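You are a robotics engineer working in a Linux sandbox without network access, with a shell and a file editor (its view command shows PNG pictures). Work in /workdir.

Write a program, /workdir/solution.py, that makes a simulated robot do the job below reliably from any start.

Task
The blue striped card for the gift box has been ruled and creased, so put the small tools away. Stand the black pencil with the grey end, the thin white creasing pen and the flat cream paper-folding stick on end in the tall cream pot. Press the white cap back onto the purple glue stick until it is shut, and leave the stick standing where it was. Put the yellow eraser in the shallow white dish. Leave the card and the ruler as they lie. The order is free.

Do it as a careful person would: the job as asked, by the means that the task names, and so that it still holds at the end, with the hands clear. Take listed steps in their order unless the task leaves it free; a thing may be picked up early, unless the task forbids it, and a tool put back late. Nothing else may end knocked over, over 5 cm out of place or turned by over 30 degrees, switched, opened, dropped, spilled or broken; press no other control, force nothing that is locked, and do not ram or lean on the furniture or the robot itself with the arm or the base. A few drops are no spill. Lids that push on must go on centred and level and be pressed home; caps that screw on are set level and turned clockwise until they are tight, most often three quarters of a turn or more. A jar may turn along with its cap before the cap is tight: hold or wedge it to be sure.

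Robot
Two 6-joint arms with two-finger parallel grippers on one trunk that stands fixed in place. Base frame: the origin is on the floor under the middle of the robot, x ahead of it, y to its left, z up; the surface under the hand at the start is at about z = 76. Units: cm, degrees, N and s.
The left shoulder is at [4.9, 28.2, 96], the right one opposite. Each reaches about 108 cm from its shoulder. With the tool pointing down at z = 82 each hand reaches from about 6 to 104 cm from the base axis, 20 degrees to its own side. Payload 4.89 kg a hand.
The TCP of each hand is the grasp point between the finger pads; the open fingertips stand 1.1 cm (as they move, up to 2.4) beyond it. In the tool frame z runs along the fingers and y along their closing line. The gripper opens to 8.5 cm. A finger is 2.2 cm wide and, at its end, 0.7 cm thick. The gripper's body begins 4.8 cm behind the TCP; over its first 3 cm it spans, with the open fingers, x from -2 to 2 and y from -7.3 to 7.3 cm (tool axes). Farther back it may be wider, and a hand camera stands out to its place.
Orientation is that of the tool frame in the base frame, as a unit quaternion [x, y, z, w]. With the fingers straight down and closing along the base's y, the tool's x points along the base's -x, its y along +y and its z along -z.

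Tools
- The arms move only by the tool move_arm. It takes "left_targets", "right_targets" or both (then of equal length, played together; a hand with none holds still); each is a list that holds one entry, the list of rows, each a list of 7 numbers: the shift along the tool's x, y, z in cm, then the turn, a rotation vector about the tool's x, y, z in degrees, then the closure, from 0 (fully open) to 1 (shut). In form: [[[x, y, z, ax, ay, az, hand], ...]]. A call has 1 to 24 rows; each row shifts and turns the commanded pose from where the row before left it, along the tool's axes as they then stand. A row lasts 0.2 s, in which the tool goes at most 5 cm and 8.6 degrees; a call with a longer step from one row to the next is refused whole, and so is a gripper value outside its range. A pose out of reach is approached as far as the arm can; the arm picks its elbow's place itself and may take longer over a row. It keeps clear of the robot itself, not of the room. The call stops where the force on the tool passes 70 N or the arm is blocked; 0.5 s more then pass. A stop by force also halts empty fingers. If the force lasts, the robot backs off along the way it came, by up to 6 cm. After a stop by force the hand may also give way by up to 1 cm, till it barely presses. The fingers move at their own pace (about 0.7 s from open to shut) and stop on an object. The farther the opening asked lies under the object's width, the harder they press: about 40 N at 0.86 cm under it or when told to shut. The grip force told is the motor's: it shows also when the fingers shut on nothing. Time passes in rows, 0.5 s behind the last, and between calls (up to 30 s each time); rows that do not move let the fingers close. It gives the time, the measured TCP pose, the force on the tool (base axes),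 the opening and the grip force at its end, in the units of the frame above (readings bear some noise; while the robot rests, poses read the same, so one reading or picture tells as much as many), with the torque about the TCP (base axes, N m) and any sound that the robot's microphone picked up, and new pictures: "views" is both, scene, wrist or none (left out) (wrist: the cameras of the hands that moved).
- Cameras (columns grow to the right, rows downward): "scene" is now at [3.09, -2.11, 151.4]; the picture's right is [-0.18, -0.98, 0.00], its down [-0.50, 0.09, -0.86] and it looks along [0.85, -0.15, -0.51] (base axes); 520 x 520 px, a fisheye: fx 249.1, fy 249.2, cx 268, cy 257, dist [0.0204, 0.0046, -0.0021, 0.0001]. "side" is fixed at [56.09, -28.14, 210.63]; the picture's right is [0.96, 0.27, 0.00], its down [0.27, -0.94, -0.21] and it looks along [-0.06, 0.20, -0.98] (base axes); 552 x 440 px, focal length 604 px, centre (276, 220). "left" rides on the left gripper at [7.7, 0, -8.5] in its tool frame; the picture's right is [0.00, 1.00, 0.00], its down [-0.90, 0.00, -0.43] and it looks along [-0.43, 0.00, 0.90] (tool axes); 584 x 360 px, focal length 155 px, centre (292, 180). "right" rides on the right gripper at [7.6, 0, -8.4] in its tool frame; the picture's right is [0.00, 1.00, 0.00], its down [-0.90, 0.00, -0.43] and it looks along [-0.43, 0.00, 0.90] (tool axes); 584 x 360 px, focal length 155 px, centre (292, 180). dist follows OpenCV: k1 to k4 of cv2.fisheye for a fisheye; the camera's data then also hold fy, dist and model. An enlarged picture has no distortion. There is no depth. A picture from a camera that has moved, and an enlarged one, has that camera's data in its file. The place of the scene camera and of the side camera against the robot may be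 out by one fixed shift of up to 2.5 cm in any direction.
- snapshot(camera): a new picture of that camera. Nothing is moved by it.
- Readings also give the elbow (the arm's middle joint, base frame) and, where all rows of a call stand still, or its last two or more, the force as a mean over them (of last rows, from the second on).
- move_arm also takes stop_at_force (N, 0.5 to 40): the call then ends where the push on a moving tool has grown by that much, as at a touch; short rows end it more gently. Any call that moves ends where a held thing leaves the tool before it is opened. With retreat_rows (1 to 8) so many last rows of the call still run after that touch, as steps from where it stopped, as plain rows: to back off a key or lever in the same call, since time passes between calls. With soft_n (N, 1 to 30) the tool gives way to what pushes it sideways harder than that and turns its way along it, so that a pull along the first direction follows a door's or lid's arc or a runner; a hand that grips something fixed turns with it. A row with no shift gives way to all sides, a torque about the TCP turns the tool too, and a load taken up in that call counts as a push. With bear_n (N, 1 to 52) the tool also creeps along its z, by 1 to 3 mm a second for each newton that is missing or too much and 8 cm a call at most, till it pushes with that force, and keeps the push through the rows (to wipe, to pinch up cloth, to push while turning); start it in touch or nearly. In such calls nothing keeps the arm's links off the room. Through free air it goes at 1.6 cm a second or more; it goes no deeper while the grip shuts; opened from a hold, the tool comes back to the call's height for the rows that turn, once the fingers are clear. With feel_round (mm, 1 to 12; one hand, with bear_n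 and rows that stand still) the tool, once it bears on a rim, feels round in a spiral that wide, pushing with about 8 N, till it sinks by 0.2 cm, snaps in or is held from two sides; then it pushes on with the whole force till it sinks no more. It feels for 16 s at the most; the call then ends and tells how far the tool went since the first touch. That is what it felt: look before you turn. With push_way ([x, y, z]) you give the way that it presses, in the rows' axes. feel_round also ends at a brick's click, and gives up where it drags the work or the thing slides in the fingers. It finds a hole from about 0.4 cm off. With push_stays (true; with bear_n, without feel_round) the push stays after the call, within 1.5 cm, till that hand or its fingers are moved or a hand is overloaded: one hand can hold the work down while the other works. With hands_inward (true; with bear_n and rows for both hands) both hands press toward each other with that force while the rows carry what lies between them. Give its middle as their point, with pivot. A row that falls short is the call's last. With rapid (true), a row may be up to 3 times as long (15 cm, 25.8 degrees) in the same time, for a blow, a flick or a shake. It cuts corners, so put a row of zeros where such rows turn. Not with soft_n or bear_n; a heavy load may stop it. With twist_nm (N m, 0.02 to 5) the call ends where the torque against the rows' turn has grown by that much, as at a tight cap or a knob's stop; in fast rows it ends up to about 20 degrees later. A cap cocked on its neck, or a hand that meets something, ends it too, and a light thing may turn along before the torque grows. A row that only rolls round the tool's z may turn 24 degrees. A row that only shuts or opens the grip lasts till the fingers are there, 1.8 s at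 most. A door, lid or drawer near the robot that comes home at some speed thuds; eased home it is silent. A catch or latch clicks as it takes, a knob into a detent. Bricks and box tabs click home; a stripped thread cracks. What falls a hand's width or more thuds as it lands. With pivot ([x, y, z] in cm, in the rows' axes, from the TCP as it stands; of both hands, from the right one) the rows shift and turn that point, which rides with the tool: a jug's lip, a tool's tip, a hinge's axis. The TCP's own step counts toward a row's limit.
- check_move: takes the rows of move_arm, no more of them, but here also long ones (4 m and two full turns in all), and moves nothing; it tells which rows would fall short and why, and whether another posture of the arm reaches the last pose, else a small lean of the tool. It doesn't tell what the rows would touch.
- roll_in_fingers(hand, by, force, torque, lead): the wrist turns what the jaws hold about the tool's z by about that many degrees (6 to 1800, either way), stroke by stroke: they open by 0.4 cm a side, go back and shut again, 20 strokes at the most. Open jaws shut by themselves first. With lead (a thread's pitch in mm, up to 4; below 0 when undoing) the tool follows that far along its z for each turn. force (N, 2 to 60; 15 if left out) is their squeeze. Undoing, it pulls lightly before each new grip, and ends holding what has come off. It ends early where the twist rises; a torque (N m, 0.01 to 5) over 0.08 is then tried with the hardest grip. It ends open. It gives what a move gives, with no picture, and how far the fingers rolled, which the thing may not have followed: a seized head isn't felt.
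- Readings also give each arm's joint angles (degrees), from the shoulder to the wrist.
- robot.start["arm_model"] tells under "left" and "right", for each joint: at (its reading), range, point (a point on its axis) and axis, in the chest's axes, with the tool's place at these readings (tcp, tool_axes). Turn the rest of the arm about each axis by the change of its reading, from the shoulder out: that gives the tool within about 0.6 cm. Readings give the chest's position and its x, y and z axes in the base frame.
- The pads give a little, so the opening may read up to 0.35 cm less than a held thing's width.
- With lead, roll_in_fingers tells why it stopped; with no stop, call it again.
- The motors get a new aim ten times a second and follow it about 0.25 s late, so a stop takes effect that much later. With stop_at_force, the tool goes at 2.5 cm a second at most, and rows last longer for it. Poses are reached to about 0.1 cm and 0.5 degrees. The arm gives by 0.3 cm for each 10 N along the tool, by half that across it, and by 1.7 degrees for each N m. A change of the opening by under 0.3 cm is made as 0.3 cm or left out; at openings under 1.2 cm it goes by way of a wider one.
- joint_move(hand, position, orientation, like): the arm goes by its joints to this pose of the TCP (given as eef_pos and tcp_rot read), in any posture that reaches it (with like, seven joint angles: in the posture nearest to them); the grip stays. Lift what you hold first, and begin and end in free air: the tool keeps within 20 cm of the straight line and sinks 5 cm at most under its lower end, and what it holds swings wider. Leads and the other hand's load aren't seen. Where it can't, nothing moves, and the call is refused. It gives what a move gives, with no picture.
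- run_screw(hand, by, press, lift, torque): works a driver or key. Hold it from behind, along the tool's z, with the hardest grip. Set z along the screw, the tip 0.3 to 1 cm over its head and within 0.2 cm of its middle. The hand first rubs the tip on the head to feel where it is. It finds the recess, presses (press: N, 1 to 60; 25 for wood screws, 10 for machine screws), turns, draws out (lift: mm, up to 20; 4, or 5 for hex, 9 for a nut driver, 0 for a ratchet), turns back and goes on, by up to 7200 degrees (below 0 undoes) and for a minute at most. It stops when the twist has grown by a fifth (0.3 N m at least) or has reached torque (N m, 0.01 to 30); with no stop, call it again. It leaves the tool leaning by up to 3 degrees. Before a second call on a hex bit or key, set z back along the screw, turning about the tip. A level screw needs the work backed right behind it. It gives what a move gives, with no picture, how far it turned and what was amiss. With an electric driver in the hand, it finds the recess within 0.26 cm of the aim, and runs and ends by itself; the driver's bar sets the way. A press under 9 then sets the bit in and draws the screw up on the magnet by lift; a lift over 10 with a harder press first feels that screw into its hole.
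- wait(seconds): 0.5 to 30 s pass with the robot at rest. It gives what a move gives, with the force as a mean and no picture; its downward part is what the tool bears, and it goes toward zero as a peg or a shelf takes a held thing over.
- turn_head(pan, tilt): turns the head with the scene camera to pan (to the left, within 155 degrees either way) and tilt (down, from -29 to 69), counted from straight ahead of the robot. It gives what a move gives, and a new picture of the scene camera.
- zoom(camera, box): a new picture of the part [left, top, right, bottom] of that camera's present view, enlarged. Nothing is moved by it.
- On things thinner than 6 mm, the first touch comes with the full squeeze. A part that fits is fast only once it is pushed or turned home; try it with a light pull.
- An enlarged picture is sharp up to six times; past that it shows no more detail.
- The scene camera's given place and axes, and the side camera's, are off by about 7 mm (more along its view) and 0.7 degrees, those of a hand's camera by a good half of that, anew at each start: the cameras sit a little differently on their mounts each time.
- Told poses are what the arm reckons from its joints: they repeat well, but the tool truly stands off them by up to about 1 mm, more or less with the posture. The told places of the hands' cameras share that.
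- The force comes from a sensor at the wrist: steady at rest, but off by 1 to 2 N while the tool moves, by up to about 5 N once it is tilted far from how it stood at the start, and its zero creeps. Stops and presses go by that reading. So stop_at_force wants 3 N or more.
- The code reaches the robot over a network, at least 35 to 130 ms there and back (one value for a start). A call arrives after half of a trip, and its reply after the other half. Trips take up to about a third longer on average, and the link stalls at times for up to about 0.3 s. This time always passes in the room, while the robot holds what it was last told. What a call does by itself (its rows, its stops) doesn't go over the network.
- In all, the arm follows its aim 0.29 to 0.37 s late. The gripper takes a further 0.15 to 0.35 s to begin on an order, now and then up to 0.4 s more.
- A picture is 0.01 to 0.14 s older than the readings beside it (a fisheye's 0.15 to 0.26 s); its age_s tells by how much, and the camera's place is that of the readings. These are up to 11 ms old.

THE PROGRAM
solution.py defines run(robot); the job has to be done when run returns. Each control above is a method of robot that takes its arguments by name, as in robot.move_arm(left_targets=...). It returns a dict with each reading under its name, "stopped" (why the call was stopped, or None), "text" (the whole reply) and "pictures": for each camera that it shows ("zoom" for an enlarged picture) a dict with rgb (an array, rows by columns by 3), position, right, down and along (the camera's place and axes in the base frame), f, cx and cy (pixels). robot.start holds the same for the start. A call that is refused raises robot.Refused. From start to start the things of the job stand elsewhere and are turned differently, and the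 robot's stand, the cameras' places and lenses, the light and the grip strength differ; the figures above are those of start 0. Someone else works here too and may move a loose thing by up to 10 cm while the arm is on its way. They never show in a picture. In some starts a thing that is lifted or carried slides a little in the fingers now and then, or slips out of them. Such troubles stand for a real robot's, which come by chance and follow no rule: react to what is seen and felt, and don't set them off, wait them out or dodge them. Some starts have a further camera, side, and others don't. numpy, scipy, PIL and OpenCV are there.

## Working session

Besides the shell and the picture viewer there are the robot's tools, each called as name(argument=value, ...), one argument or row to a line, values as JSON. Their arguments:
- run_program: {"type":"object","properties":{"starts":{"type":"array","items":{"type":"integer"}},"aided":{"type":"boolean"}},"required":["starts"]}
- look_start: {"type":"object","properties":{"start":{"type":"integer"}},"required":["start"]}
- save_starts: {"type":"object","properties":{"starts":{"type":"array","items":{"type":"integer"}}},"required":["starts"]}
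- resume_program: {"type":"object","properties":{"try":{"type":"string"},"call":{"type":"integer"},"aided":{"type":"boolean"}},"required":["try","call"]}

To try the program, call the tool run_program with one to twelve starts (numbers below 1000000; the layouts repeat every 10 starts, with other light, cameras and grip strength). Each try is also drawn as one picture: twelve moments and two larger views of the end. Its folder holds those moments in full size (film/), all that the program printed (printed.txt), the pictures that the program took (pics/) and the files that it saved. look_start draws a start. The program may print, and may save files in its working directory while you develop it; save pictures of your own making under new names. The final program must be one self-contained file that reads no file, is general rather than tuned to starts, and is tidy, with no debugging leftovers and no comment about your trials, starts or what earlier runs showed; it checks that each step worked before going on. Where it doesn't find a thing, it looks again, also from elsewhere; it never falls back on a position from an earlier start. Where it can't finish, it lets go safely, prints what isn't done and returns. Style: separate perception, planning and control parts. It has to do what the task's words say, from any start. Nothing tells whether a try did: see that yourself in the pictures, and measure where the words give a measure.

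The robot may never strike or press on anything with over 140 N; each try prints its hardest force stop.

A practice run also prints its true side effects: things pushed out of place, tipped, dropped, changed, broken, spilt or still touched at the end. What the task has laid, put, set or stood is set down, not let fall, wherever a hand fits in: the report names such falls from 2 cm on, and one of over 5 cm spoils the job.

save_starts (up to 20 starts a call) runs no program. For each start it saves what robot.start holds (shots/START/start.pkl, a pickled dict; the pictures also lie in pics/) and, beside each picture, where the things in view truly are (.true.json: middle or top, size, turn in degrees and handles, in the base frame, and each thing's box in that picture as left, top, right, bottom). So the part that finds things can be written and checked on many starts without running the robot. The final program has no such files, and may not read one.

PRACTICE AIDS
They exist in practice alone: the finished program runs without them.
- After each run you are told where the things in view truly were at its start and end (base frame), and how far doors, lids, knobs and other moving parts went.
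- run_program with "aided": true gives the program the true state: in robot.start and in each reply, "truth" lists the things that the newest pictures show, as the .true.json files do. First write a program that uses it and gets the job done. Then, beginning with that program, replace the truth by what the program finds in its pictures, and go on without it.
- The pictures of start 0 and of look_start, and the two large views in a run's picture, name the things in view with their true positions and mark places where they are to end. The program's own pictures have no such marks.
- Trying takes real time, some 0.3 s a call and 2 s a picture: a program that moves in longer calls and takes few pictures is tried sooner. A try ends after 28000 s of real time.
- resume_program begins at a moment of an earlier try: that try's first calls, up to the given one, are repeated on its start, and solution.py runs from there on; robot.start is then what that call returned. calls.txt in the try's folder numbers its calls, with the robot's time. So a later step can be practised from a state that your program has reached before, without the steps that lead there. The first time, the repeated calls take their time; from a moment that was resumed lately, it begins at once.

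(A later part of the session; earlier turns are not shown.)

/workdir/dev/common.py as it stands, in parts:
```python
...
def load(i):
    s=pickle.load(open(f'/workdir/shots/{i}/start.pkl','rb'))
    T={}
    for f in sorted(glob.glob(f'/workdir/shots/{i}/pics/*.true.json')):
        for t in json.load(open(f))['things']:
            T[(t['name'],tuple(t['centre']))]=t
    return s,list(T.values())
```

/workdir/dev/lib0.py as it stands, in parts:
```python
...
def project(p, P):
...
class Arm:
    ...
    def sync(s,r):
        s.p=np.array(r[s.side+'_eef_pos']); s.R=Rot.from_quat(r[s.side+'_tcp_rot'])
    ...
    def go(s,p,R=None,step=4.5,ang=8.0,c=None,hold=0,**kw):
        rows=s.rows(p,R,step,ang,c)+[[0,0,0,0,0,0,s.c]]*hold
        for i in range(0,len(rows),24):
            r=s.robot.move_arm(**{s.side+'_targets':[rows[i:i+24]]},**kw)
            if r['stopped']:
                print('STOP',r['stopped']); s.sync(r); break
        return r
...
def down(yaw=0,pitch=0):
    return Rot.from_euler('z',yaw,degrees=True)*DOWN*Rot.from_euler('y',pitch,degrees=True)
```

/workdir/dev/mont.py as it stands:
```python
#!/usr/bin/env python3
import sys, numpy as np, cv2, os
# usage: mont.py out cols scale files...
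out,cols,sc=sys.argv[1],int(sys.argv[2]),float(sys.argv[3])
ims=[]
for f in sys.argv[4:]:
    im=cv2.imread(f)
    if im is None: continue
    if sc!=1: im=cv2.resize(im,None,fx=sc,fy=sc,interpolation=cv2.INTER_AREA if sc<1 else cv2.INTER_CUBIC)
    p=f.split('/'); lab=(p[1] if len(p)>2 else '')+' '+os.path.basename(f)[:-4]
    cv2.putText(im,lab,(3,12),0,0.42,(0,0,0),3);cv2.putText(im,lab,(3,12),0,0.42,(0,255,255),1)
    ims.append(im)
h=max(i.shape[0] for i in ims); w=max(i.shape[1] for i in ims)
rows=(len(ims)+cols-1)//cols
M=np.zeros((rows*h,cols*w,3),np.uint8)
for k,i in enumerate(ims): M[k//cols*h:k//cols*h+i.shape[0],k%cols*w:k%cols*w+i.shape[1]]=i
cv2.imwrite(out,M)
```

run_program(
  starts=[1],
  aided=true,
)

```text
start 1: the program ran to its end; ended at 88 s after 52 calls; force stops 0; side effects: none; picture: runs/003_start1/film.png
truly, at the start (base frame, cm): graphite pencil middle [89.7, 9.3, 76.4], turned -60.0 degrees; brush pot middle [50.3, -13.2, 80.5], turned -79.0 degrees; creasing pen middle [75.2, -10.0, 76.5], turned 127.0 degrees; paper burnisher middle [77.6, -24.4, 76.3], turned 95.0 degrees; glue stick middle [43.4, -2.5, 79.7], turned -59.0 degrees; eraser middle [71.6, -28.5, 76.5], turned -144.0 degrees; bead dish middle [55.9, -41.8, 77.9], turned -54.0 degrees; gift tag middle [66.5, -45.5, 76.0], its own corners [[62.4, -42.0, 76.0], [61.7, -47.9, 76.0], [70.6, -49.0, 76.0], [71.3, -43.1, 76.0]], 100% lying open; ink pad lid middle [67.4, -58.0, 77.7], turned to -0.0 degrees (shut 0.0, open 150.0); star stamp middle [79.0, -48.0, 79.0], turned -98.0 degrees; gift tag middle [67.0, -36.0, 76.0], its own corners [[62.2, -33.4, 76.0], [62.8, -39.4, 76.0], [71.7, -38.6, 76.0], [71.2, -32.6, 76.0]], 100% lying open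; ink pad middle [67.5, -58.0, 76.7], turned -90.0 degrees; wooden star middle [82.4, -38.0, 76.2], turned -90.0 degrees; gold paint pan middle [82.0, -58.0, 76.5], turned -90.0 degrees; glue stick cap middle [48.0, 0.0, 77.2], turned -90.0 degrees; glass middle [96.0, -50.0, 80.3], turned -90.0 degrees
truly, at the end (base frame, cm): graphite pencil middle [89.7, 9.3, 76.4], turned -60.0 degrees; brush pot middle [49.8, -13.1, 80.5], turned -77.0 degrees; creasing pen middle [75.2, -10.0, 76.5], turned 127.0 degrees; paper burnisher middle [77.6, -24.4, 76.3], turned 95.0 degrees; glue stick middle [43.4, -2.5, 79.7], turned -59.0 degrees; eraser middle [71.6, -28.5, 76.5], turned -144.0 degrees; bead dish middle [55.9, -41.8, 77.9], turned -54.0 degrees; glue stick cap middle [48.0, 0.0, 77.2], turned -90.0 degrees; gift tag middle [67.0, -36.0, 76.0], its own corners [[62.2, -33.4, 76.0], [62.8, -39.4, 76.0], [71.7, -38.6, 76.0], [71.2, -32.6, 76.0]], 100% lying open; gift tag middle [66.5, -45.5, 76.0], its own corners [[62.4, -42.0, 76.0], [61.7, -47.9, 76.0], [70.6, -49.0, 76.0], [71.3, -43.1, 76.0]], 100% lying open; striped card middle [77.5, 10.4, 76.0], its own corners [[62.5, 21.4, 76.0], [62.3, 0.0, 76.0], [92.0, -0.4, 76.0], [92.2, 21.1, 76.0]], 100% lying open; bonbon charm middle [89.3, -11.0, 76.3], turned -144.0 degrees; starfish charm middle [89.0, -6.4, 76.4], turned -90.0 degrees; wooden star middle [82.4, -38.0, 76.2], turned -90.0 degrees; ruler middle [47.0, 60.0, 76.1], turned -90.0 degrees; star stamp middle [79.0, -48.0, 79.0], turned -98.0 degrees
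truly, parts that move: ink pad lid turns from 0 (shut) to 150 (open) degrees: -0 at the start, -0 to -0 on the way, -0 at the end
: 0, 'foot_top_z': [76.0, 76.7]}, {'name': 'brush pot', 'centre': [49.8, -13.1, 80.5], 'size': [6.4, 6.2, 9.0], 'yaw': -77.0, 'tilt': 0, 'foot_top_z': [76.0, 85.0]}, {'name': 'creasing pen', 'centre': [75.2, -10.0, 76.5], 'size': [13.6, 1.2, 1.0], 'yaw': 127.0, 'tilt': 0, 'foot_top_z': [76.0, 77.0]}, {'name': 'paper burnisher', 'centre': [77.6, -24.4, 76.3], 'size': [14.3, 2.0, 0.6], 'yaw': 95.0, 'tilt': 0, 'foot_top_z': [76.0, 76.6]}, {'name': 'glue stick', 'centre': [43.4, -2.5, 79.7], 'size': [2.1, 2.1, 7.4], 'yaw': -59.0, 'tilt': 0, 'foot_top_z': [76.0, 83.4]}, {'name': 'eraser', 'centre': [71.6, -28.5, 76.5], 'size': [4.6, 1.9, 1.1], 'yaw': -144.0, 'tilt': 0, 'foot_top_z': [76.0, 77.1]}, {'name': 'bead dish', 'centre': [55.9, -41.8, 77.9], 'size': [10.4, 10.1, 3.7], 'yaw': -54.0, 'tilt': 0, 'foot_top_z': [76.0, 79.7]}, {'name': 'glue stick cap', 'centre': [48.0, 0.0, 77.2], 'size': [2.3, 2.3, 2.5], 'yaw': -90.0, 'tilt': 0, 'foot_top_z': [76.0, 78.5]}, {'name': 'gift tag', 'centre': [67.0, -36.0, 76.0], 'corners': [[71.7, -38.6, 76.0], [71.2, -32.6, 76.0], [62.2, -33.4, 76.0], [62.8, -39.4, 76.0]], 'top_z': 76.0, 'own_corners': [[62.2, -33.4, 76.0], [62.8, -39.4, 76.0], [71.7, -38.6, 76.0], [71.2, -32.6, 76.0]], 'lies_open': 1.0}, {'name': 'gift tag', 'centre': [66.5, -45.5, 76.0], 'corners': [[71.3, -43.1, 76.0], [62.4, -42.0, 76.0], [61.7, -47.9, 76.0], [70.6, -49.0, 76.0]], 'top_z': 76.0, 'own_corners': [[62.4, -42.0, 76.0], [61.7, -47.9, 76.0], [70.6, -49.0, 76.0], [71.3, -43.1, 76.0]], 'lies_open': 1.0}, {'name': 'striped card', 'centre': [77.5, 10.4, 76.0], 'corners': [[92.0, -0.4, 76.0], [92.2, 21.1, 76.0], [62.5, 21.4, 76.0], [62.3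, 0.0, 76.0]], 'top_z': 76.0, 'own_corners': [[62.5, 21.4, 76.0], [62.3, 0.0, 76.0], [92.0, -0.4, 76.0], [92.2, 21.1, 76.0]], 'lies_open': 1.0}, {'name': 'bonbon charm', 'centre': [89.3, -11.0, 76.3], 'size': [3.3, 1.7, 0.7], 'yaw': -144.0, 'tilt': 0, 'foot_top_z': [76.0, 76.7]}, {'name': 'starfish charm', 'centre': [89.0, -6.4, 76.4], 'size': [2.1, 2.2, 0.8], 'yaw': -90.0, 'tilt': 0, 'foot_top_z': [76.0, 76.9]}, {'name': 'wooden star', 'centre': [82.4, -38.0, 76.2], 'size': [8.6, 8.1, 0.5], 'yaw': -90.0, 'tilt': 0, 'foot_top_z': [76.0, 76.5]}, {'name': 'ruler', 'centre': [47.0, 60.0, 76.1], 'size': [31.8, 3.7, 0.2], 'yaw': -90.0, 'tilt': 0, 'foot_top_z': [76.0, 76.2]}, {'name': 'star stamp', 'centre': [79.0, -48.0, 79.0], 'size': [3.6, 3.6, 6.1], 'yaw': -98.0, 'tilt': 0, 'foot_top_z': [76.0, 82.1]}], 'pictures': {}}
```

```bash
cd /workdir; cut -c1-700 runs/003_start1/printed.txt; ls runs/003_start1 runs/003_start1/pics; P=runs/003_start1/pics; dev/mont.py dev/a.png 2 1.6 $P/*_zoom.png; dev/mont.py dev/b.png 3 1.1 $P/00[1-3]_scene.png
```

```text
[22.6, 24.5, 0.0, 43.8, 68.3, 90.0, 22.7]
[22.6, 24.5, 0.0, 43.8, 68.3, 90.0, 22.7]
[22.6, 24.6, 0.0, 43.6, 68.1, 89.9, -67.4]
[22.6, 24.6, 0.0, 43.5, 68.0, 90.1, 112.6]
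STOP stopped in row 11 (right hand): the force on the tool changed by as much as was asked; the commanded pose now lies on the row's line, as far along as the tool got
1.0 0.0 [55.01, -14.94, 78.43] [0.4, 0.4, 0.1] 36.4
clock: 36.4
left_eef_pos: [49.98, 40.05, 115.06]
left_tcp_rot: [0.001, 1.0, 0.0, 0.0]
left_wrist_force: [0.0, -0.2, 0.1]
left_torque: [0.02, 0.0, 0.01]
left_finger_gap: 8.52
left_grip_force: 0.0
left_joint angles: [-15.1, -9.8, 0.0, 97.8, 88.0, 90.0, -15.2]
left_elbow: [-0.81, 39.41, 137.92]
right_eef_pos: [55.01, -14.94, 78.43]
right_tcp_rot: [-0.002, 1.0, 0.0, 0.0]
right_wrist_force: [0.4, 0.4, 0.1]
right_torque: [-0.11, 0.07, 0.05]
right_finger_gap: 0.0
right_grip_force: 29.4
right_joint angles: [15.0, 28.3, 0.0, 113.5, 141.8, 90.0, 14.8]
right_elbow: [25.21, -36.1, 133.38]
right joints allow a turn about the tool's z of: [160.0, -190.0]
chest position: [0.0, -0.02, 96.01]
chest axes: [[1.0, 0.0, 0.0], [0.0, 1.0, 0.0], [0.0, 0.0, 1.0]]
head pan, tilt: [0.0, 30.0]
stopped in row 11 (right hand): the force on the tool changed by as much as was asked; the commanded pose now lies on the row's line, as far along as the tool got
  after zero rows [55.01, -14.94, 78.43] [0.3, 0.4, -0.2]
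  -0.2 [55.01, -14.94, 78.43] [-0.9, 0.2, 4.7]
  up [54.97, -15.06, 79.97]
STOP stopped in row 11 (right hand): the force on the tool changed by as much as was asked; the commanded pose now lies on the row's line, as far along as the tool got
0.88 0.99 [55.03, -14.98, 78.44] [0.4, 0.0, 0.9] 44.9
  after zero rows [55.04, -14.98, 78.44] [0.4, 0.0, 0.4]
  -0.2 [55.04, -14.98, 78.44] [-1.0, -0.2, 5.4]
  up [55.0, -15.0, 80.01]
STOP stopped in row 11 (right hand): the force on the tool changed by as much as was asked; the commanded pose now lies on the row's line, as far along as the tool got
0.75 2.07 [54.97, -14.98, 78.45] [0.3, 0.2, 0.7] 53.5
  after zero rows [54.97, -14.98, 78.45] [0.3, 0.0, 0.2]
  -0.2 [54.98, -14.97, 78.45] [-0.7, -0.5, 5.3]
  up [54.95, -14.97, 79.98]
STOP stopped in row 12 (right hand): the force on the tool changed by as much as was asked; the commanded pose now lies on the row's line, as far along as the tool got
0.6 3.39 [55.05, -15.07, 78.34] [0.6, 0.0, 1.2] 62.1
  after zero rows [55.05, -15.07, 78.34] [0.5, 0.0, 0.7]
  -0.2 [55.05, -15.07, 78.33] [-0.5, -0.3, 5.5]
  up [54.98, -14.94, 79.95]
STOP stopped in row 13 (right hand): the force on the tool changed by as much as was asked; the commanded pose now lies on the row's line, as far along as the tool got
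0.45 4.68 [55.06, -15.02, 78.18] [0.0, 0.5, 1.2] 71.1
  after zero rows [55.06, -15.02, 78.18] [0.3, 0.5, 1.1]
  -0.2 [55.06, -15.02, 78.17] [-0.7, 0.4, 5.6]
  up [54.94, -15.03, 80.0]
STOP stopped in row 23 (right hand): the force on the tool changed by as much as was asked; the commanded pose now lies on the row's line, as far along as the tool got
0.0 8.52 [55.02, -15.0, 77.14] [0.5, 0.0, 1.5] 82.0
  after zero rows [55.02, -15.0, 77.14] [0.0, -0.1, 0.9]
  -0.2 [55.02, -14.99, 77.12] [-0.7, 0.0, 5.2]
  up [55.02, -15.01, 80.01]
{'stopped': None, 'text': 'right hand would fall short: row 1 (row 1: joint 6 at its end (1 is at the shoulder); short by 0.2 cm and 10.0 degrees; another posture of the arm reaches the last pose)', 'right hand would fall short': 'row 1 (row 1: joint 6 at its end (1 is at the shoulder); short by 0.2 cm and 10.0 degrees; another posture of the arm reaches the last pose)', 'truth': [{'name': 'graphite pencil', 'centre': [89.7, 9.3, 76.4], 'size': [15.3, 0.8, 0.7], 'yaw': -60.0, 'tilt': 0, 'foot_top_z': [76.0, 76.7]}, {'name': 'brush pot', 'centre': [49.8, -13.1, 80.5], 'size': [6.4, 6.2, 9.0], 'yaw': -77.0, 'tilt': 0, 'foot_top_z': [76.0, 85.0]}, {'name': 'creasing pen', 'centre': [75.2, -10.0
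{'stopped': None, 'text': 'right hand would fall short: row 1 (row 1: joint 3 at its end (1 is at the shoulder); short by 23.9 cm and 0.0 degrees; no clear posture reaches the last pose from here)', 'right hand would fall short': 'row 1 (row 1: joint 3 at its end (1 is at the shoulder); short by 23.9 cm and 0.0 degrees; no clear posture reaches the last pose from here)', 'truth': [{'name': 'graphite pencil', 'centre': [89.7, 9.3, 76.4], 'size': [15.3, 0.8, 0.7], 'yaw': -60.0, 'tilt': 0, 'foot_top_z': [76.0, 76.7]}, {'name': 'brush pot', 'centre': [49.8, -13.1, 80.5], 'size': [6.4, 6.2, 9.0], 'yaw': -77.0, 'tilt': 0, 'foot_top_z': [76.0, 85.0]}, {'name': 'creasing pen', 'centre': [75.2, -10.0
{'stopped': None, 'text': 'right hand would fall short: row 1 (row 1: joint 3 at its end (1 is at the shoulder); short by 15.5 cm and 0.0 degrees; no clear posture reaches the last pose from here)', 'right hand would fall short': 'row 1 (row 1: joint 3 at its end (1 is at the shoulder); short by 15.5 cm and 0.0 degrees; no clear posture reaches the last pose from here)', 'truth': [{'name': 'graphite pencil', 'centre': [89.7, 9.3, 76.4], 'size': [15.3, 0.8, 0.7], 'yaw': -60.0, 'tilt': 0, 'foot_top_z': [76.0, 76.7]}, {'name': 'brush pot', 'centre': [49.8, -13.1, 80.5], 'size': [6.4, 6.2, 9.0], 'yaw': -77.0, 'tilt': 0, 'foot_top_z': [76.0, 85.0]}, {'name': 'creasing pen', 'centre': [75.2, -10.0
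{'stopped': None, 'text': 'every row is in reach', 'every row is in reach': '', 'truth': [{'name': 'graphite pencil', 'centre': [89.7, 9.3, 76.4], 'size': [15.3, 0.8, 0.7], 'yaw': -60.0, 'tilt': 0, 'foot_top_z': [76.0, 76.7]}, {'name': 'brush pot', 'centre': [49.8, -13.1, 80.5], 'size': [6.4, 6.2, 9.0], 'yaw': -77.0, 'tilt': 0, 'foot_top_z': [76.0, 85.0]}, {'name': 'creasing pen', 'centre': [75.2, -10.0, 76.5], 'size': [13.6, 1.2, 1.0], 'yaw': 127.0, 'tilt': 0, 'foot_top_z': [76.0, 77.0]}, {'name': 'paper burnisher', 'centre': [77.6, -24.4, 76.3], 'size': [14.3, 2.0, 0.6], 'yaw': 95.0, 'tilt': 0, 'foot_top_z': [76.0, 76.6]}, {'name': 'glue stick', 'centre': [43.4, -2.5, 79.7], 'size': [2.1, 
runs/003_start1:
calls.txt
film
film.png
log.pkl
pics
printed.txt
solution.py

runs/003_start1/pics:
000_left.json
000_left.png
000_right.json
000_right.png
000_scene.json
000_scene.png
000_side.json
000_side.png
001_scene.json
001_scene.png
002_scene.json
002_scene.png
003_scene.json
003_scene.png
008_zoom.json
008_zoom.png
012_zoom.json
012_zoom.png
015_zoom.json
015_zoom.png
019_zoom.json
019_zoom.png
```

View /workdir/dev/a.png

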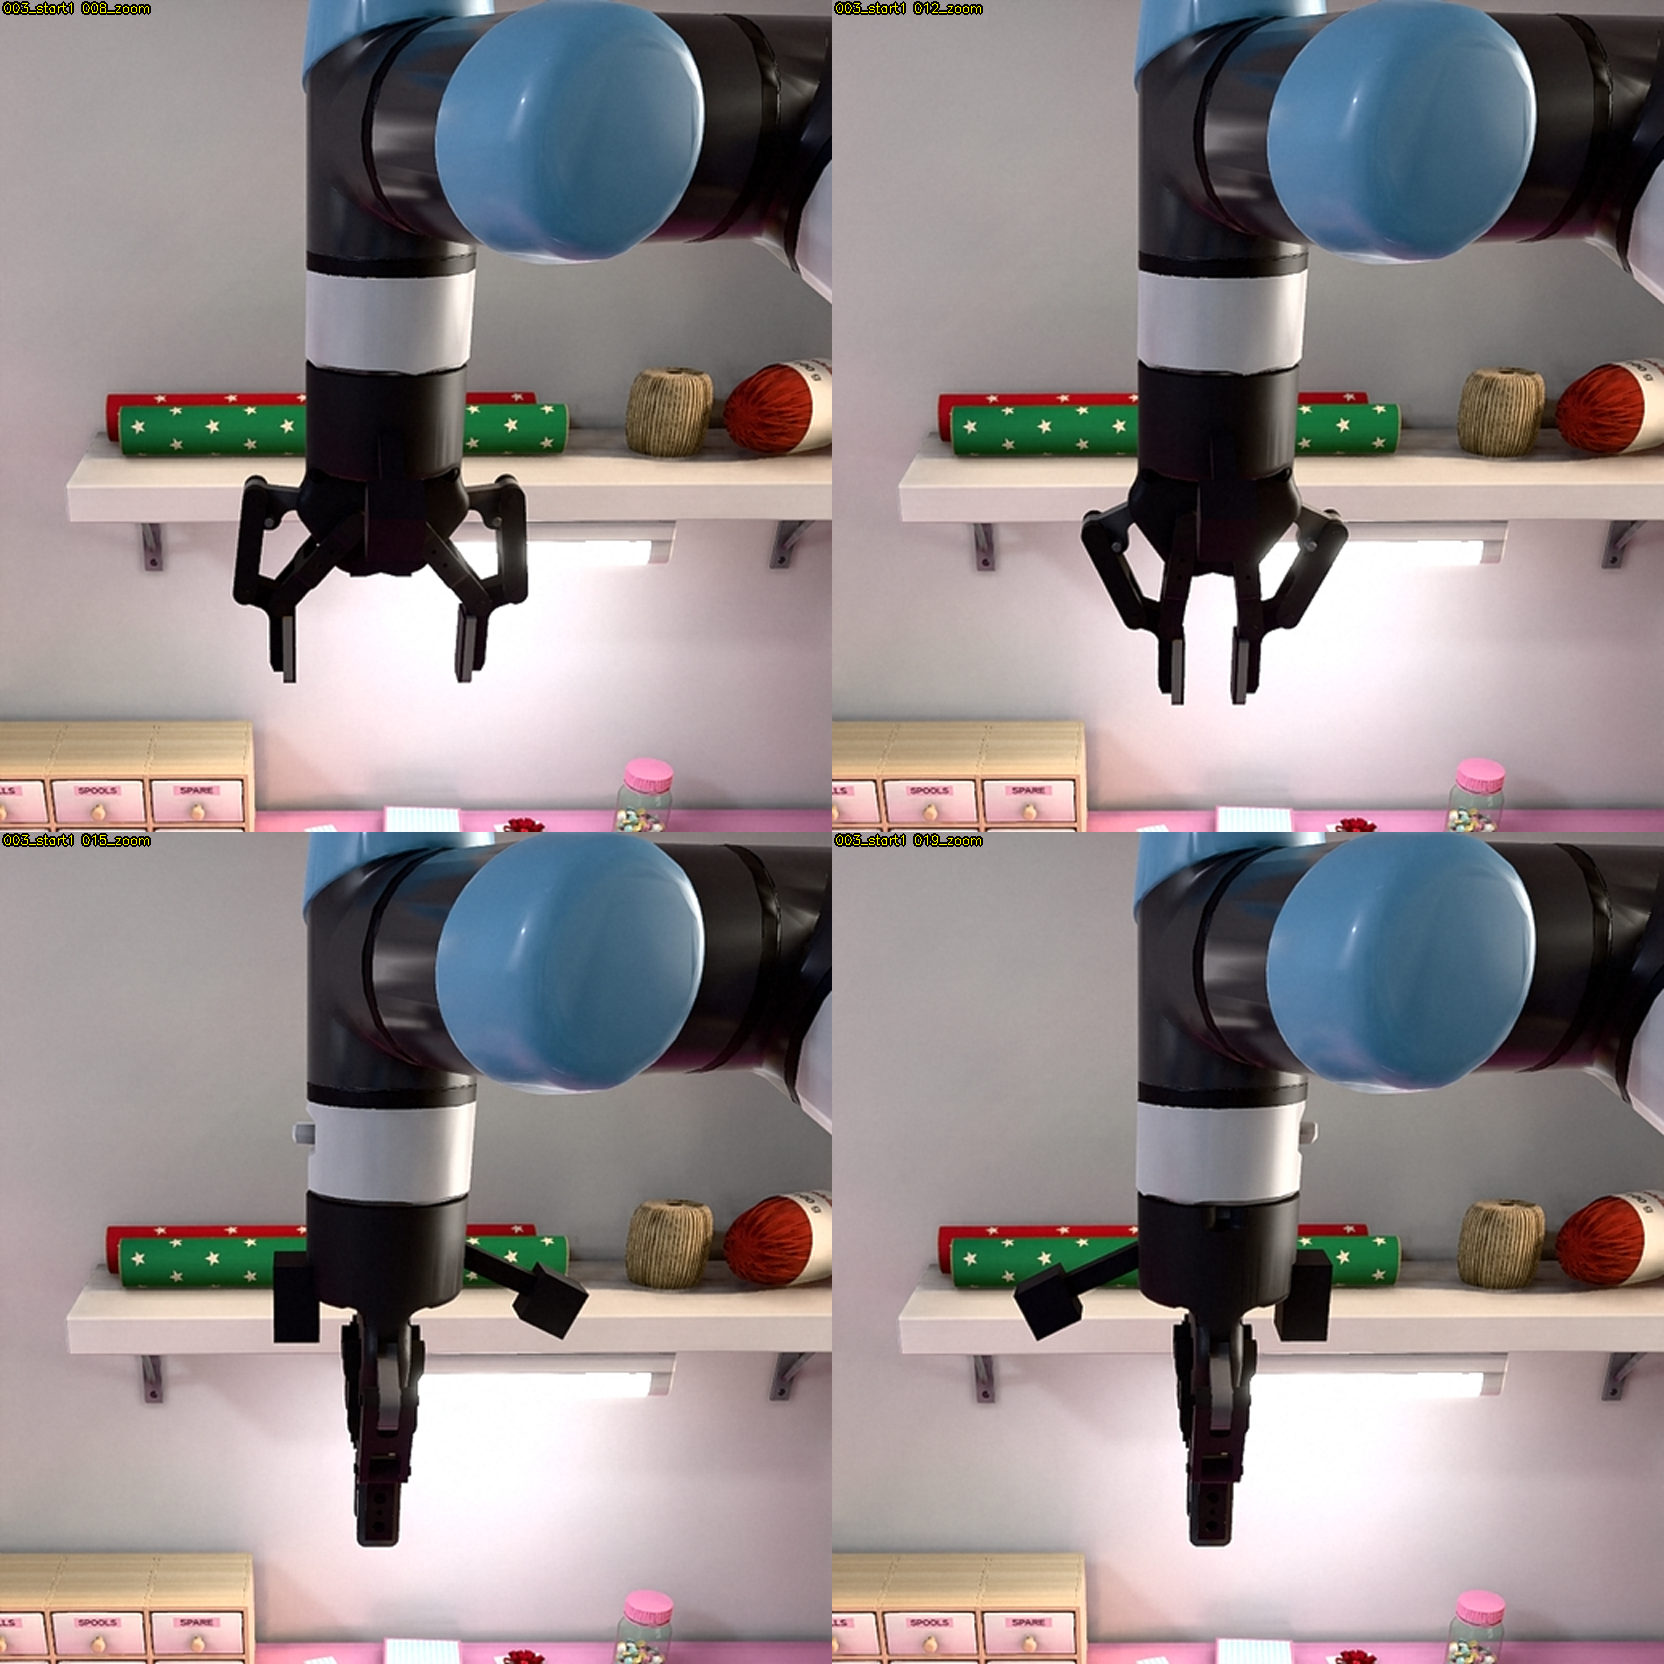

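View /workdir/dev/b.png

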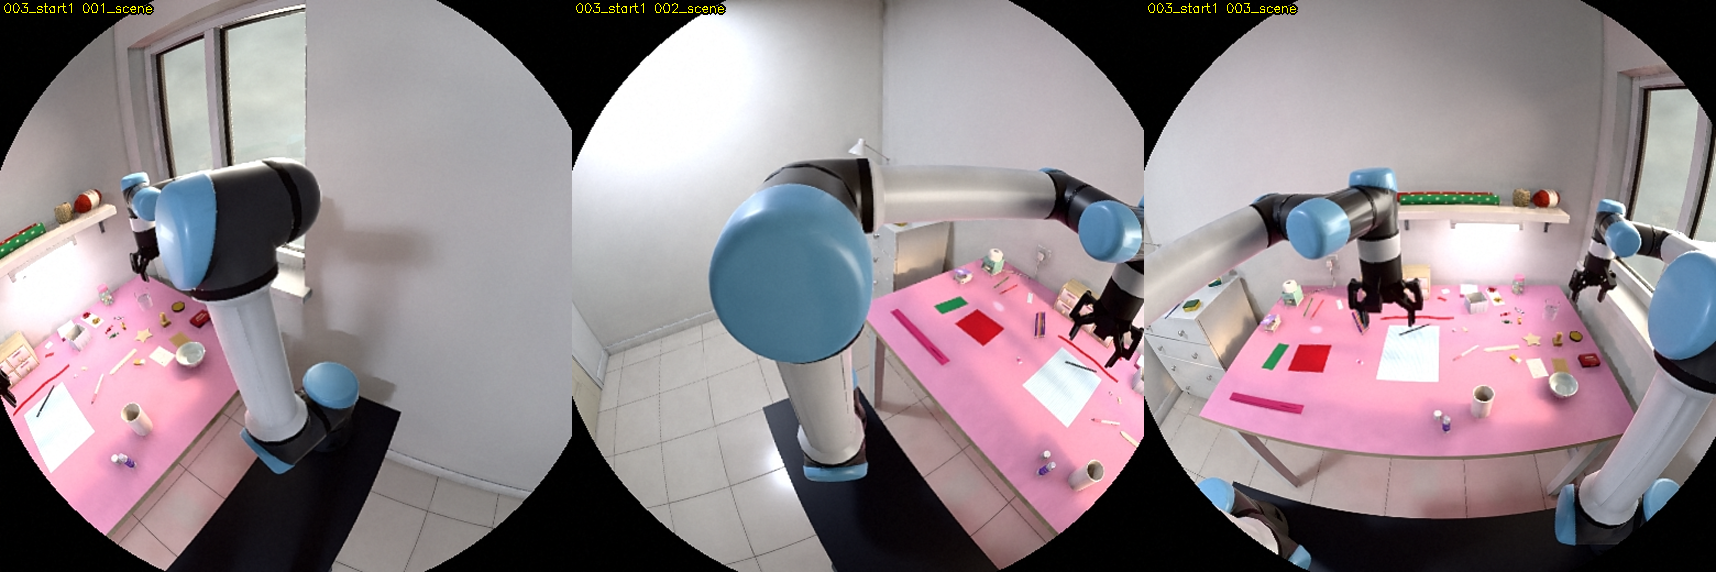

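```bash
cd /workdir; python3 - <<'E'
import sys; sys.path.insert(0,'dev')
from lib0 import *
log=pickle.load(open('runs/003_start1/log.pkl','rb'))
out=[]
for k,(tag,r) in enumerate([l for l in log if l[0]=='hand']):
    p=r['pictures']['zoom']; q=r['pose']; R=Rot.from_quat(q['right_tcp_rot']); t=np.array(q['right_eef_pos'])
    s=20
    a,b=np.meshgrid(np.arange(-11,11,1/s),np.arange(-32,4,1/s))
    L=np.stack([0*a,a,b] if k<2 else [a,0*a,b],-1).reshape(-1,3)
    uv=project(p,R.apply(L)+t).reshape(*a.shape,2).astype(np.float32)
    im=cv2.remap((255*(p['rgb']/255)**0.5).astype(np.uint8),uv,None,cv2.INTER_CUBIC)[...,::-1].copy()
    for g in range(-10,11,2): cv2.line(im,((g+11)*s,0),((g+11)*s,999),(0,255,0) if g else (0,0,255),1)
    for g in range(-32,4,2): cv2.line(im,(0,(g+32)*s),(999,(g+32)*s),(0,255,0) if g%10 else (0,0,255),1)
    out.append(im)
cv2.imwrite('dev/a.png',np.hstack(out))
# room ortho
p=log[0][1]['pictures']['scene']
out=[]
for p in [l[1]['pictures']['scene'] for l in log[:3:2]]:
    s=4
    y,x=np.meshgrid(np.arange(100,-110,-1/s),np.arange(150,-20,-1/s))
    uv=project(p,np.stack([x,y,0*x+76],-1).reshape(-1,3)).reshape(*x.shape,2).astype(np.float32)
    im=cv2.remap(p['rgb'],uv,None,cv2.INTER_CUBIC)[...,::-1].copy()
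    for g in range(-100,101,20): cv2.line(im,((100-g)*s,0),((100-g)*s,999),(0,255,0) if g else (0,0,255),1)
    for g in range(0,150,20): cv2.line(im,(0,(150-g)*s),(999,(150-g)*s),(0,255,0) if g%100 else (0,0,255),1)
    out.append(im)
cv2.imwrite('dev/b.png',np.hstack(out))
E
```

```text
(no output)
```

View /workdir/dev/a.png

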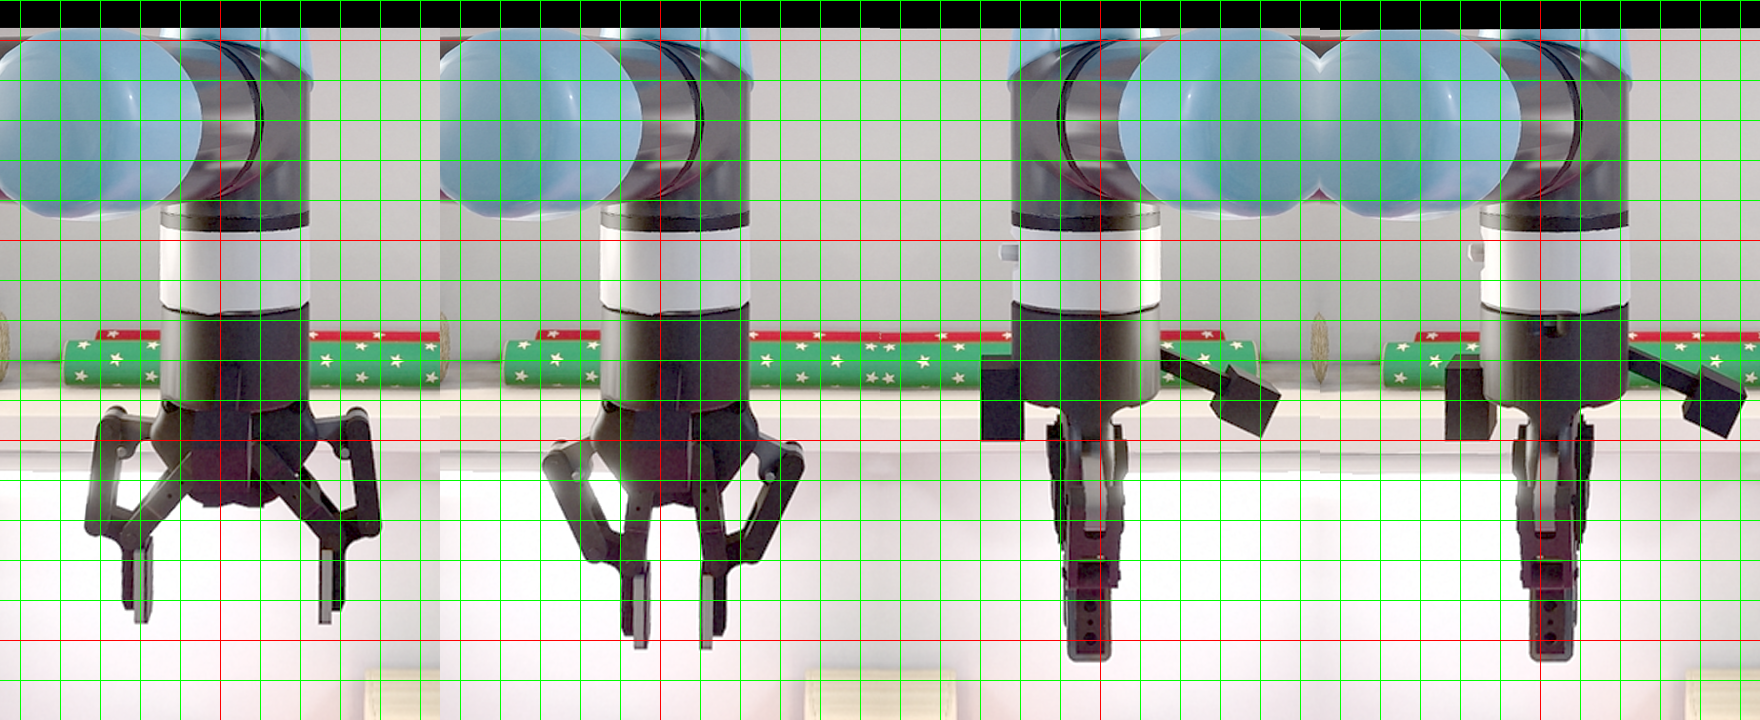

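View /workdir/dev/b.png

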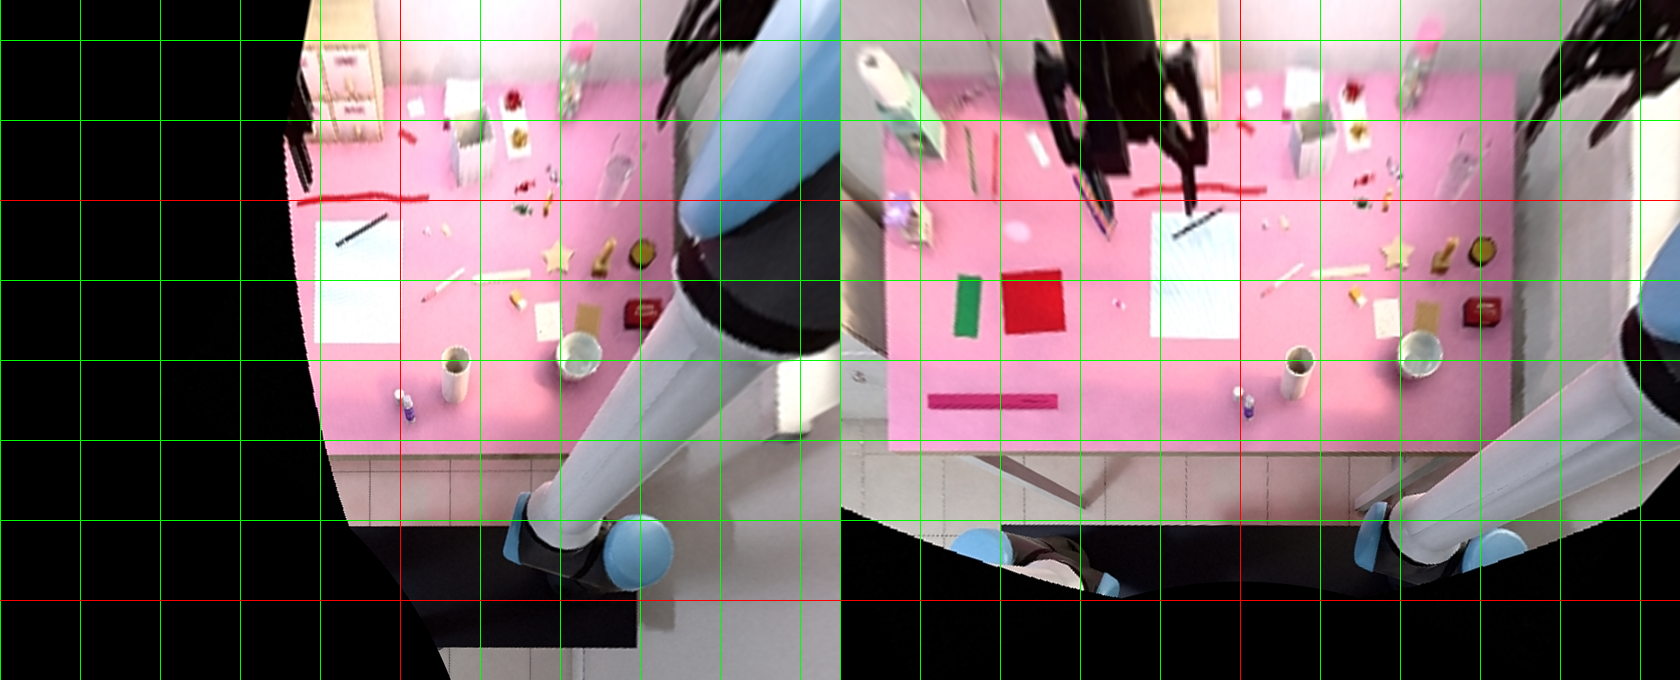

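```bash
cd /workdir; python3 - <<'E'
import sys; sys.path.insert(0,'dev')
from lib0 import *
from scipy.optimize import least_squares
log=pickle.load(open('runs/003_start1/log.pkl','rb'))
p=log[0][1]['pictures']['scene']
for uv in [(400/1.1,463/1.1),(480/1.1,490/1.1)]:
    print('wall foot',least_squares(lambda x:project(p,[*x,0])[0]-uv,[0,-80]).x)
E
cat dev/lib0.py > solution.py; cat >> solution.py <<'E'
def run(robot):
    log=[]
    T={t['name']:t for t in robot.start['truth']}
    def say(tag,r):
        for t in r.get('truth',[]): T[t['name']]=t
        extra=[l for l in r['text'].split('\n') if not l.startswith(('left_','right_','chest','head','clock','left joints'))]
        print(tag,r['clock'],r['left_eef_pos'],'F',r['left_wrist_force'],'gap',r['left_finger_gap'],r['left_grip_force'],extra)
    sc=robot.turn_head(pan=10,tilt=55)['pictures']['scene']
    def shot(tag,P,h=30,scene=True):
        r=robot.snapshot(camera='left'); u,v=project(r['pictures']['left'],P)[0]
        z=robot.zoom(camera='left',box=[int(u-h),int(v-h),int(u+h),int(v+h)]); z['pose']=robot.wait(seconds=0.5); log.append((tag,z))
        if scene:
            u,v=project(sc,P)[0]
            z=robot.zoom(camera='scene',box=[int(u-25),int(v-25),int(u+25),int(v+25)]); log.append((tag+'S',z))
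        for t in z['truth']: T[t['name']]=t
        print('   ',tag,[(T[n]['centre'],T[n]['tilt'],T[n]['foot_top_z']) for n in('glue stick cap','glue stick')])
    L=Arm(robot,'left')
    r=L.go([50,15,105],down(),hold=1); shot('open',L.p,50,False)
    c=np.array(T['glue stick cap']['centre']); g=np.array(T['glue stick']['centre'])
    say('hover',L.go([c[0],c[1],83],c=0.5,hold=2)); shot('caphover',c)
    say('down',L.go([c[0],c[1],79.2],step=1,hold=1))
    for gap in (2.1,1.8):
        say('grip',L.go(L.p,c=1-gap/8.5,hold=3))
    say('lift',L.go([c[0],c[1],87.6],step=2)); shot('held',L.p-[0,0,2])
    say('over',L.go([g[0],g[1],87.6],step=3,hold=2)); shot('over',L.p-[0,0,3.5])
    for k in range(8):
        say('down',L.go(L.p-[0,0,1.0 if k==0 else 0.25],step=0.1,stop_at_force=3))
    shot('on',L.p-[0,0,3.5])
    for k in range(9):
        r=L.go(L.p-[0,0,0.15],step=0.1,hold=2); say('press',r)
        if r['left_wrist_force'][2]>30: break
    shot('pressed',L.p-[0,0,3.5])
    L.sync(r); say('relax',L.go(L.p+[0,0,0.8],step=0.3,c=0.5,hold=3)); shot('open',L.p-[0,0,3.5])
    say('up',L.go(L.p+[0,0,5])); L.go(L.p+[-8,0,0]);shot('done',g+[0,0,2])
    pickle.dump(log,open('log.pkl','wb'))
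E
```

```text
wall foot [-30.91817791 -76.41487503]
wall foot [-82.71928856 -75.22022595]
```

run_program(
  starts=[3],
  aided=true,
)

```text
start 3: the program ran to its end; ended at 56 s after 59 calls; force stops 0; side effects: none; picture: runs/004_start3/film.png
truly, at the start (base frame, cm): graphite pencil middle [76.5, 29.2, 76.4], turned 158.0 degrees; brush pot middle [50.1, -4.9, 80.5], turned -156.0 degrees; creasing pen middle [64.8, -13.9, 76.5], turned -45.0 degrees; paper burnisher middle [70.3, 6.3, 76.3], turned 10.0 degrees; glue stick middle [55.5, 21.1, 79.7], turned -47.0 degrees; eraser middle [88.9, -8.7, 76.5], turned 43.0 degrees; bead dish middle [53.1, -36.3, 77.9], turned 126.0 degrees; gift tag middle [67.0, -26.0, 76.0], its own corners [[62.3, -23.4, 76.0], [62.8, -29.4, 76.0], [71.7, -28.6, 76.0], [71.2, -22.6, 76.0]], 100% lying open; glue stick cap middle [48.0, 10.0, 77.2], turned -90.0 degrees; gift tag middle [66.5, -35.5, 76.0], its own corners [[62.4, -32.0, 76.0], [61.7, -37.9, 76.0], [70.6, -39.0, 76.0], [71.3, -33.1, 76.0]], 100% lying open; wooden star middle [82.4, -28.0, 76.2], turned -90.0 degrees; star stamp middle [79.0, -38.0, 79.0], turned -98.0 degrees; ink pad lid middle [67.4, -48.0, 77.7], turned to -0.0 degrees (shut 0.0, open 150.0); ink pad middle [67.5, -48.0, 76.7], turned -90.0 degrees; wrapped sweet middle [93.5, -19.5, 76.6], turned -105.0 degrees; striped card middle [77.5, 20.4, 76.0], its own corners [[62.5, 31.4, 76.0], [62.3, 10.0, 76.0], [92.0, 9.6, 76.0], [92.2, 31.1, 76.0]], 100% lying open
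truly, at the end (base frame, cm): graphite pencil middle [76.5, 29.2, 76.4], turned 158.0 degrees; brush pot middle [50.1, -4.9, 80.5], turned -156.0 degrees; creasing pen middle [64.8, -13.9, 76.5], turned -45.0 degrees; paper burnisher middle [70.3, 6.3, 76.3], turned 10.0 degrees; glue stick middle [55.5, 21.1, 79.7], turned -47.0 degrees; eraser middle [88.9, -8.7, 76.5], turned 43.0 degrees; bead dish middle [53.1, -36.3, 77.9], turned 126.0 degrees; glue stick cap middle [55.5, 21.3, 84.6], turned -90.0 degrees; gift tag middle [67.0, -26.0, 76.0], its own corners [[62.3, -23.4, 76.0], [62.8, -29.4, 76.0], [71.7, -28.6, 76.0], [71.2, -22.6, 76.0]], 100% lying open; bonbon charm middle [70.4, 39.0, 76.3], turned -117.0 degrees; gift tag middle [66.5, -35.5, 76.0], its own corners [[62.4, -32.0, 76.0], [61.7, -37.9, 76.0], [70.6, -39.0, 76.0], [71.3, -33.1, 76.0]], 100% lying open; striped card middle [77.5, 20.4, 76.0], its own corners [[62.5, 31.4, 76.0], [62.3, 10.0, 76.0], [92.0, 9.6, 76.0], [92.2, 31.1, 76.0]], 100% lying open; wooden star middle [82.4, -28.0, 76.2], turned -90.0 degrees; star stamp middle [79.0, -38.0, 79.0], turned -98.0 degrees; ink pad lid middle [67.4, -48.0, 77.7], turned to -0.0 degrees (shut 0.0, open 150.0); ink pad middle [67.5, -48.0, 76.7], turned -90.0 degrees
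truly, parts that move: ink pad lid turns from 0 (shut) to 150 (open) degrees: -0 at the start, -0 to -0 on the way, -0 at the end
21.12, 86.58] F [1.0, -0.4, 1.2] gap 2.24 10.8 ["stopped in row 3 (left hand): the force on the tool changed by as much as was asked; the commanded pose now lies on the row's line, as far along as the tool got"]
STOP stopped in row 3 (left hand): the force on the tool changed by as much as was asked; the commanded pose now lies on the row's line, as far along as the tool got
down 29.9 [55.56, 21.11, 86.58] F [0.7, -0.3, 1.5] gap 2.24 11.2 ["stopped in row 3 (left hand): the force on the tool changed by as much as was asked; the commanded pose now lies on the row's line, as far along as the tool got"]
STOP stopped in row 3 (left hand): the force on the tool changed by as much as was asked; the commanded pose now lies on the row's line, as far along as the tool got
down 31.2 [55.58, 21.1, 86.58] F [0.5, -0.2, 1.2] gap 2.24 11.6 ["stopped in row 3 (left hand): the force on the tool changed by as much as was asked; the commanded pose now lies on the row's line, as far along as the tool got"]
STOP stopped in row 3 (left hand): the force on the tool changed by as much as was asked; the commanded pose now lies on the row's line, as far along as the tool got
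down 32.6 [55.59, 21.09, 86.58] F [0.7, -0.2, 1.2] gap 2.24 11.3 ["stopped in row 3 (left hand): the force on the tool changed by as much as was asked; the commanded pose now lies on the row's line, as far along as the tool got"]
    on [([55.5, 21.2, 84.6], 0, [83.4, 85.9]), ([55.5, 21.0, 79.7], 0, [76.0, 83.4])]
press 35.5 [55.59, 21.09, 86.57] F [0.8, -0.3, 2.8] gap 2.24 11.1 []
press 37.1 [55.58, 21.1, 86.53] F [0.3, -0.5, 7.1] gap 2.24 11.6 []
press 38.6 [55.62, 21.08, 86.46] F [0.2, -0.3, 8.6] gap 2.24 11.5 []
press 40.2 [55.59, 21.12, 86.35] F [0.4, -0.2, 8.8] gap 2.24 11.3 []
press 41.7 [55.61, 21.1, 86.19] F [0.2, -0.2, 8.8] gap 2.24 11.3 []
press 43.3 [55.55, 21.1, 86.05] F [0.6, -0.2, 8.9] gap 2.24 11.2 []
press 44.8 [55.61, 21.13, 85.92] F [0.5, -0.1, 8.6] gap 2.24 11.5 []
press 46.4 [55.54, 21.09, 85.76] F [0.1, 0.0, 9.4] gap 2.24 11.2 []
press 47.9 [55.6, 21.12, 85.63] F [0.1, -0.1, 9.5] gap 2.24 11.3 []
    pressed [([55.5, 21.2, 84.6], 1, [83.3, 85.9]), ([55.5, 21.0, 79.7], 1, [76.0, 83.4])]
relax 51.2 [55.53, 21.11, 86.04] F [0.6, 0.2, -0.3] gap 4.32 0.1 []
    open [([55.5, 21.3, 84.6], 2, [83.4, 85.9]), ([55.5, 21.1, 79.7], 0, [76.0, 83.4])]
up 53.7 [55.47, 21.12, 91.1] F [0.1, 0.4, -0.2] gap 4.32 0.0 []
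    done [([55.5, 21.3, 84.6], 2, [83.4, 85.9]), ([55.5, 21.1, 79.7], 0, [76.0, 83.4])]
```

```bash
cd /workdir; cut -c1-150 runs/004_start3/printed.txt | head -16;  P=runs/004_start3/pics; dev/mont.py dev/a.png 4 0.8 $P/*_zoom.png
```

```text
    open [([48.0, 10.0, 77.2], 0, [76.0, 78.5]), ([55.5, 21.1, 79.7], 0, [76.0, 83.4])]
hover 6.4 [48.03, 10.0, 82.99] F [0.1, 0.1, -0.3] gap 4.22 0.1 []
    caphover [([48.0, 10.0, 77.2], 0, [76.0, 78.5]), ([55.5, 21.1, 79.7], 0, [76.0, 83.4])]
down 9.6 [48.01, 10.01, 79.16] F [0.4, 0.1, 0.0] gap 4.22 0.0 []
grip 11.7 [48.01, 10.01, 79.16] F [0.2, 0.2, 0.1] gap 2.24 3.6 []
grip 13.7 [48.01, 10.01, 79.16] F [0.3, 0.3, -0.1] gap 2.24 10.7 []
lift 15.4 [47.98, 10.03, 87.57] F [0.2, 0.2, -0.6] gap 2.24 11.7 []
    held [([48.0, 10.1, 85.7], 0, [84.4, 86.9]), ([55.5, 21.1, 79.7], 0, [76.0, 83.4])]
over 18.9 [55.53, 21.09, 87.59] F [0.4, 0.0, 0.0] gap 2.24 10.7 []
    over [([55.5, 21.2, 85.7], 0, [84.4, 86.9]), ([55.5, 21.1, 79.7], 0, [76.0, 83.4])]
down 23.0 [55.56, 21.17, 86.61] F [0.9, 0.0, 0.3] gap 2.24 11.2 []
STOP stopped in row 3 (left hand): the force on the tool changed by as much as was asked; the commanded pose now lies on the row's line, as far along 
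down 24.4 [55.57, 21.16, 86.57] F [0.5, 0.2, 0.8] gap 2.24 11.7 ["stopped in row 3 (left hand): the force on the tool changed by as much as was asked;
STOP stopped in row 3 (left hand): the force on the tool changed by as much as was asked; the commanded pose now lies on the row's line, as far along 
down 25.8 [55.56, 21.16, 86.57] F [0.5, -0.1, 1.3] gap 2.24 11.1 ["stopped in row 3 (left hand): the force on the tool changed by as much as was asked
STOP stopped in row 3 (left hand): the force on the tool changed by as much as was asked; the commanded pose now lies on the row's line, as far along 
```

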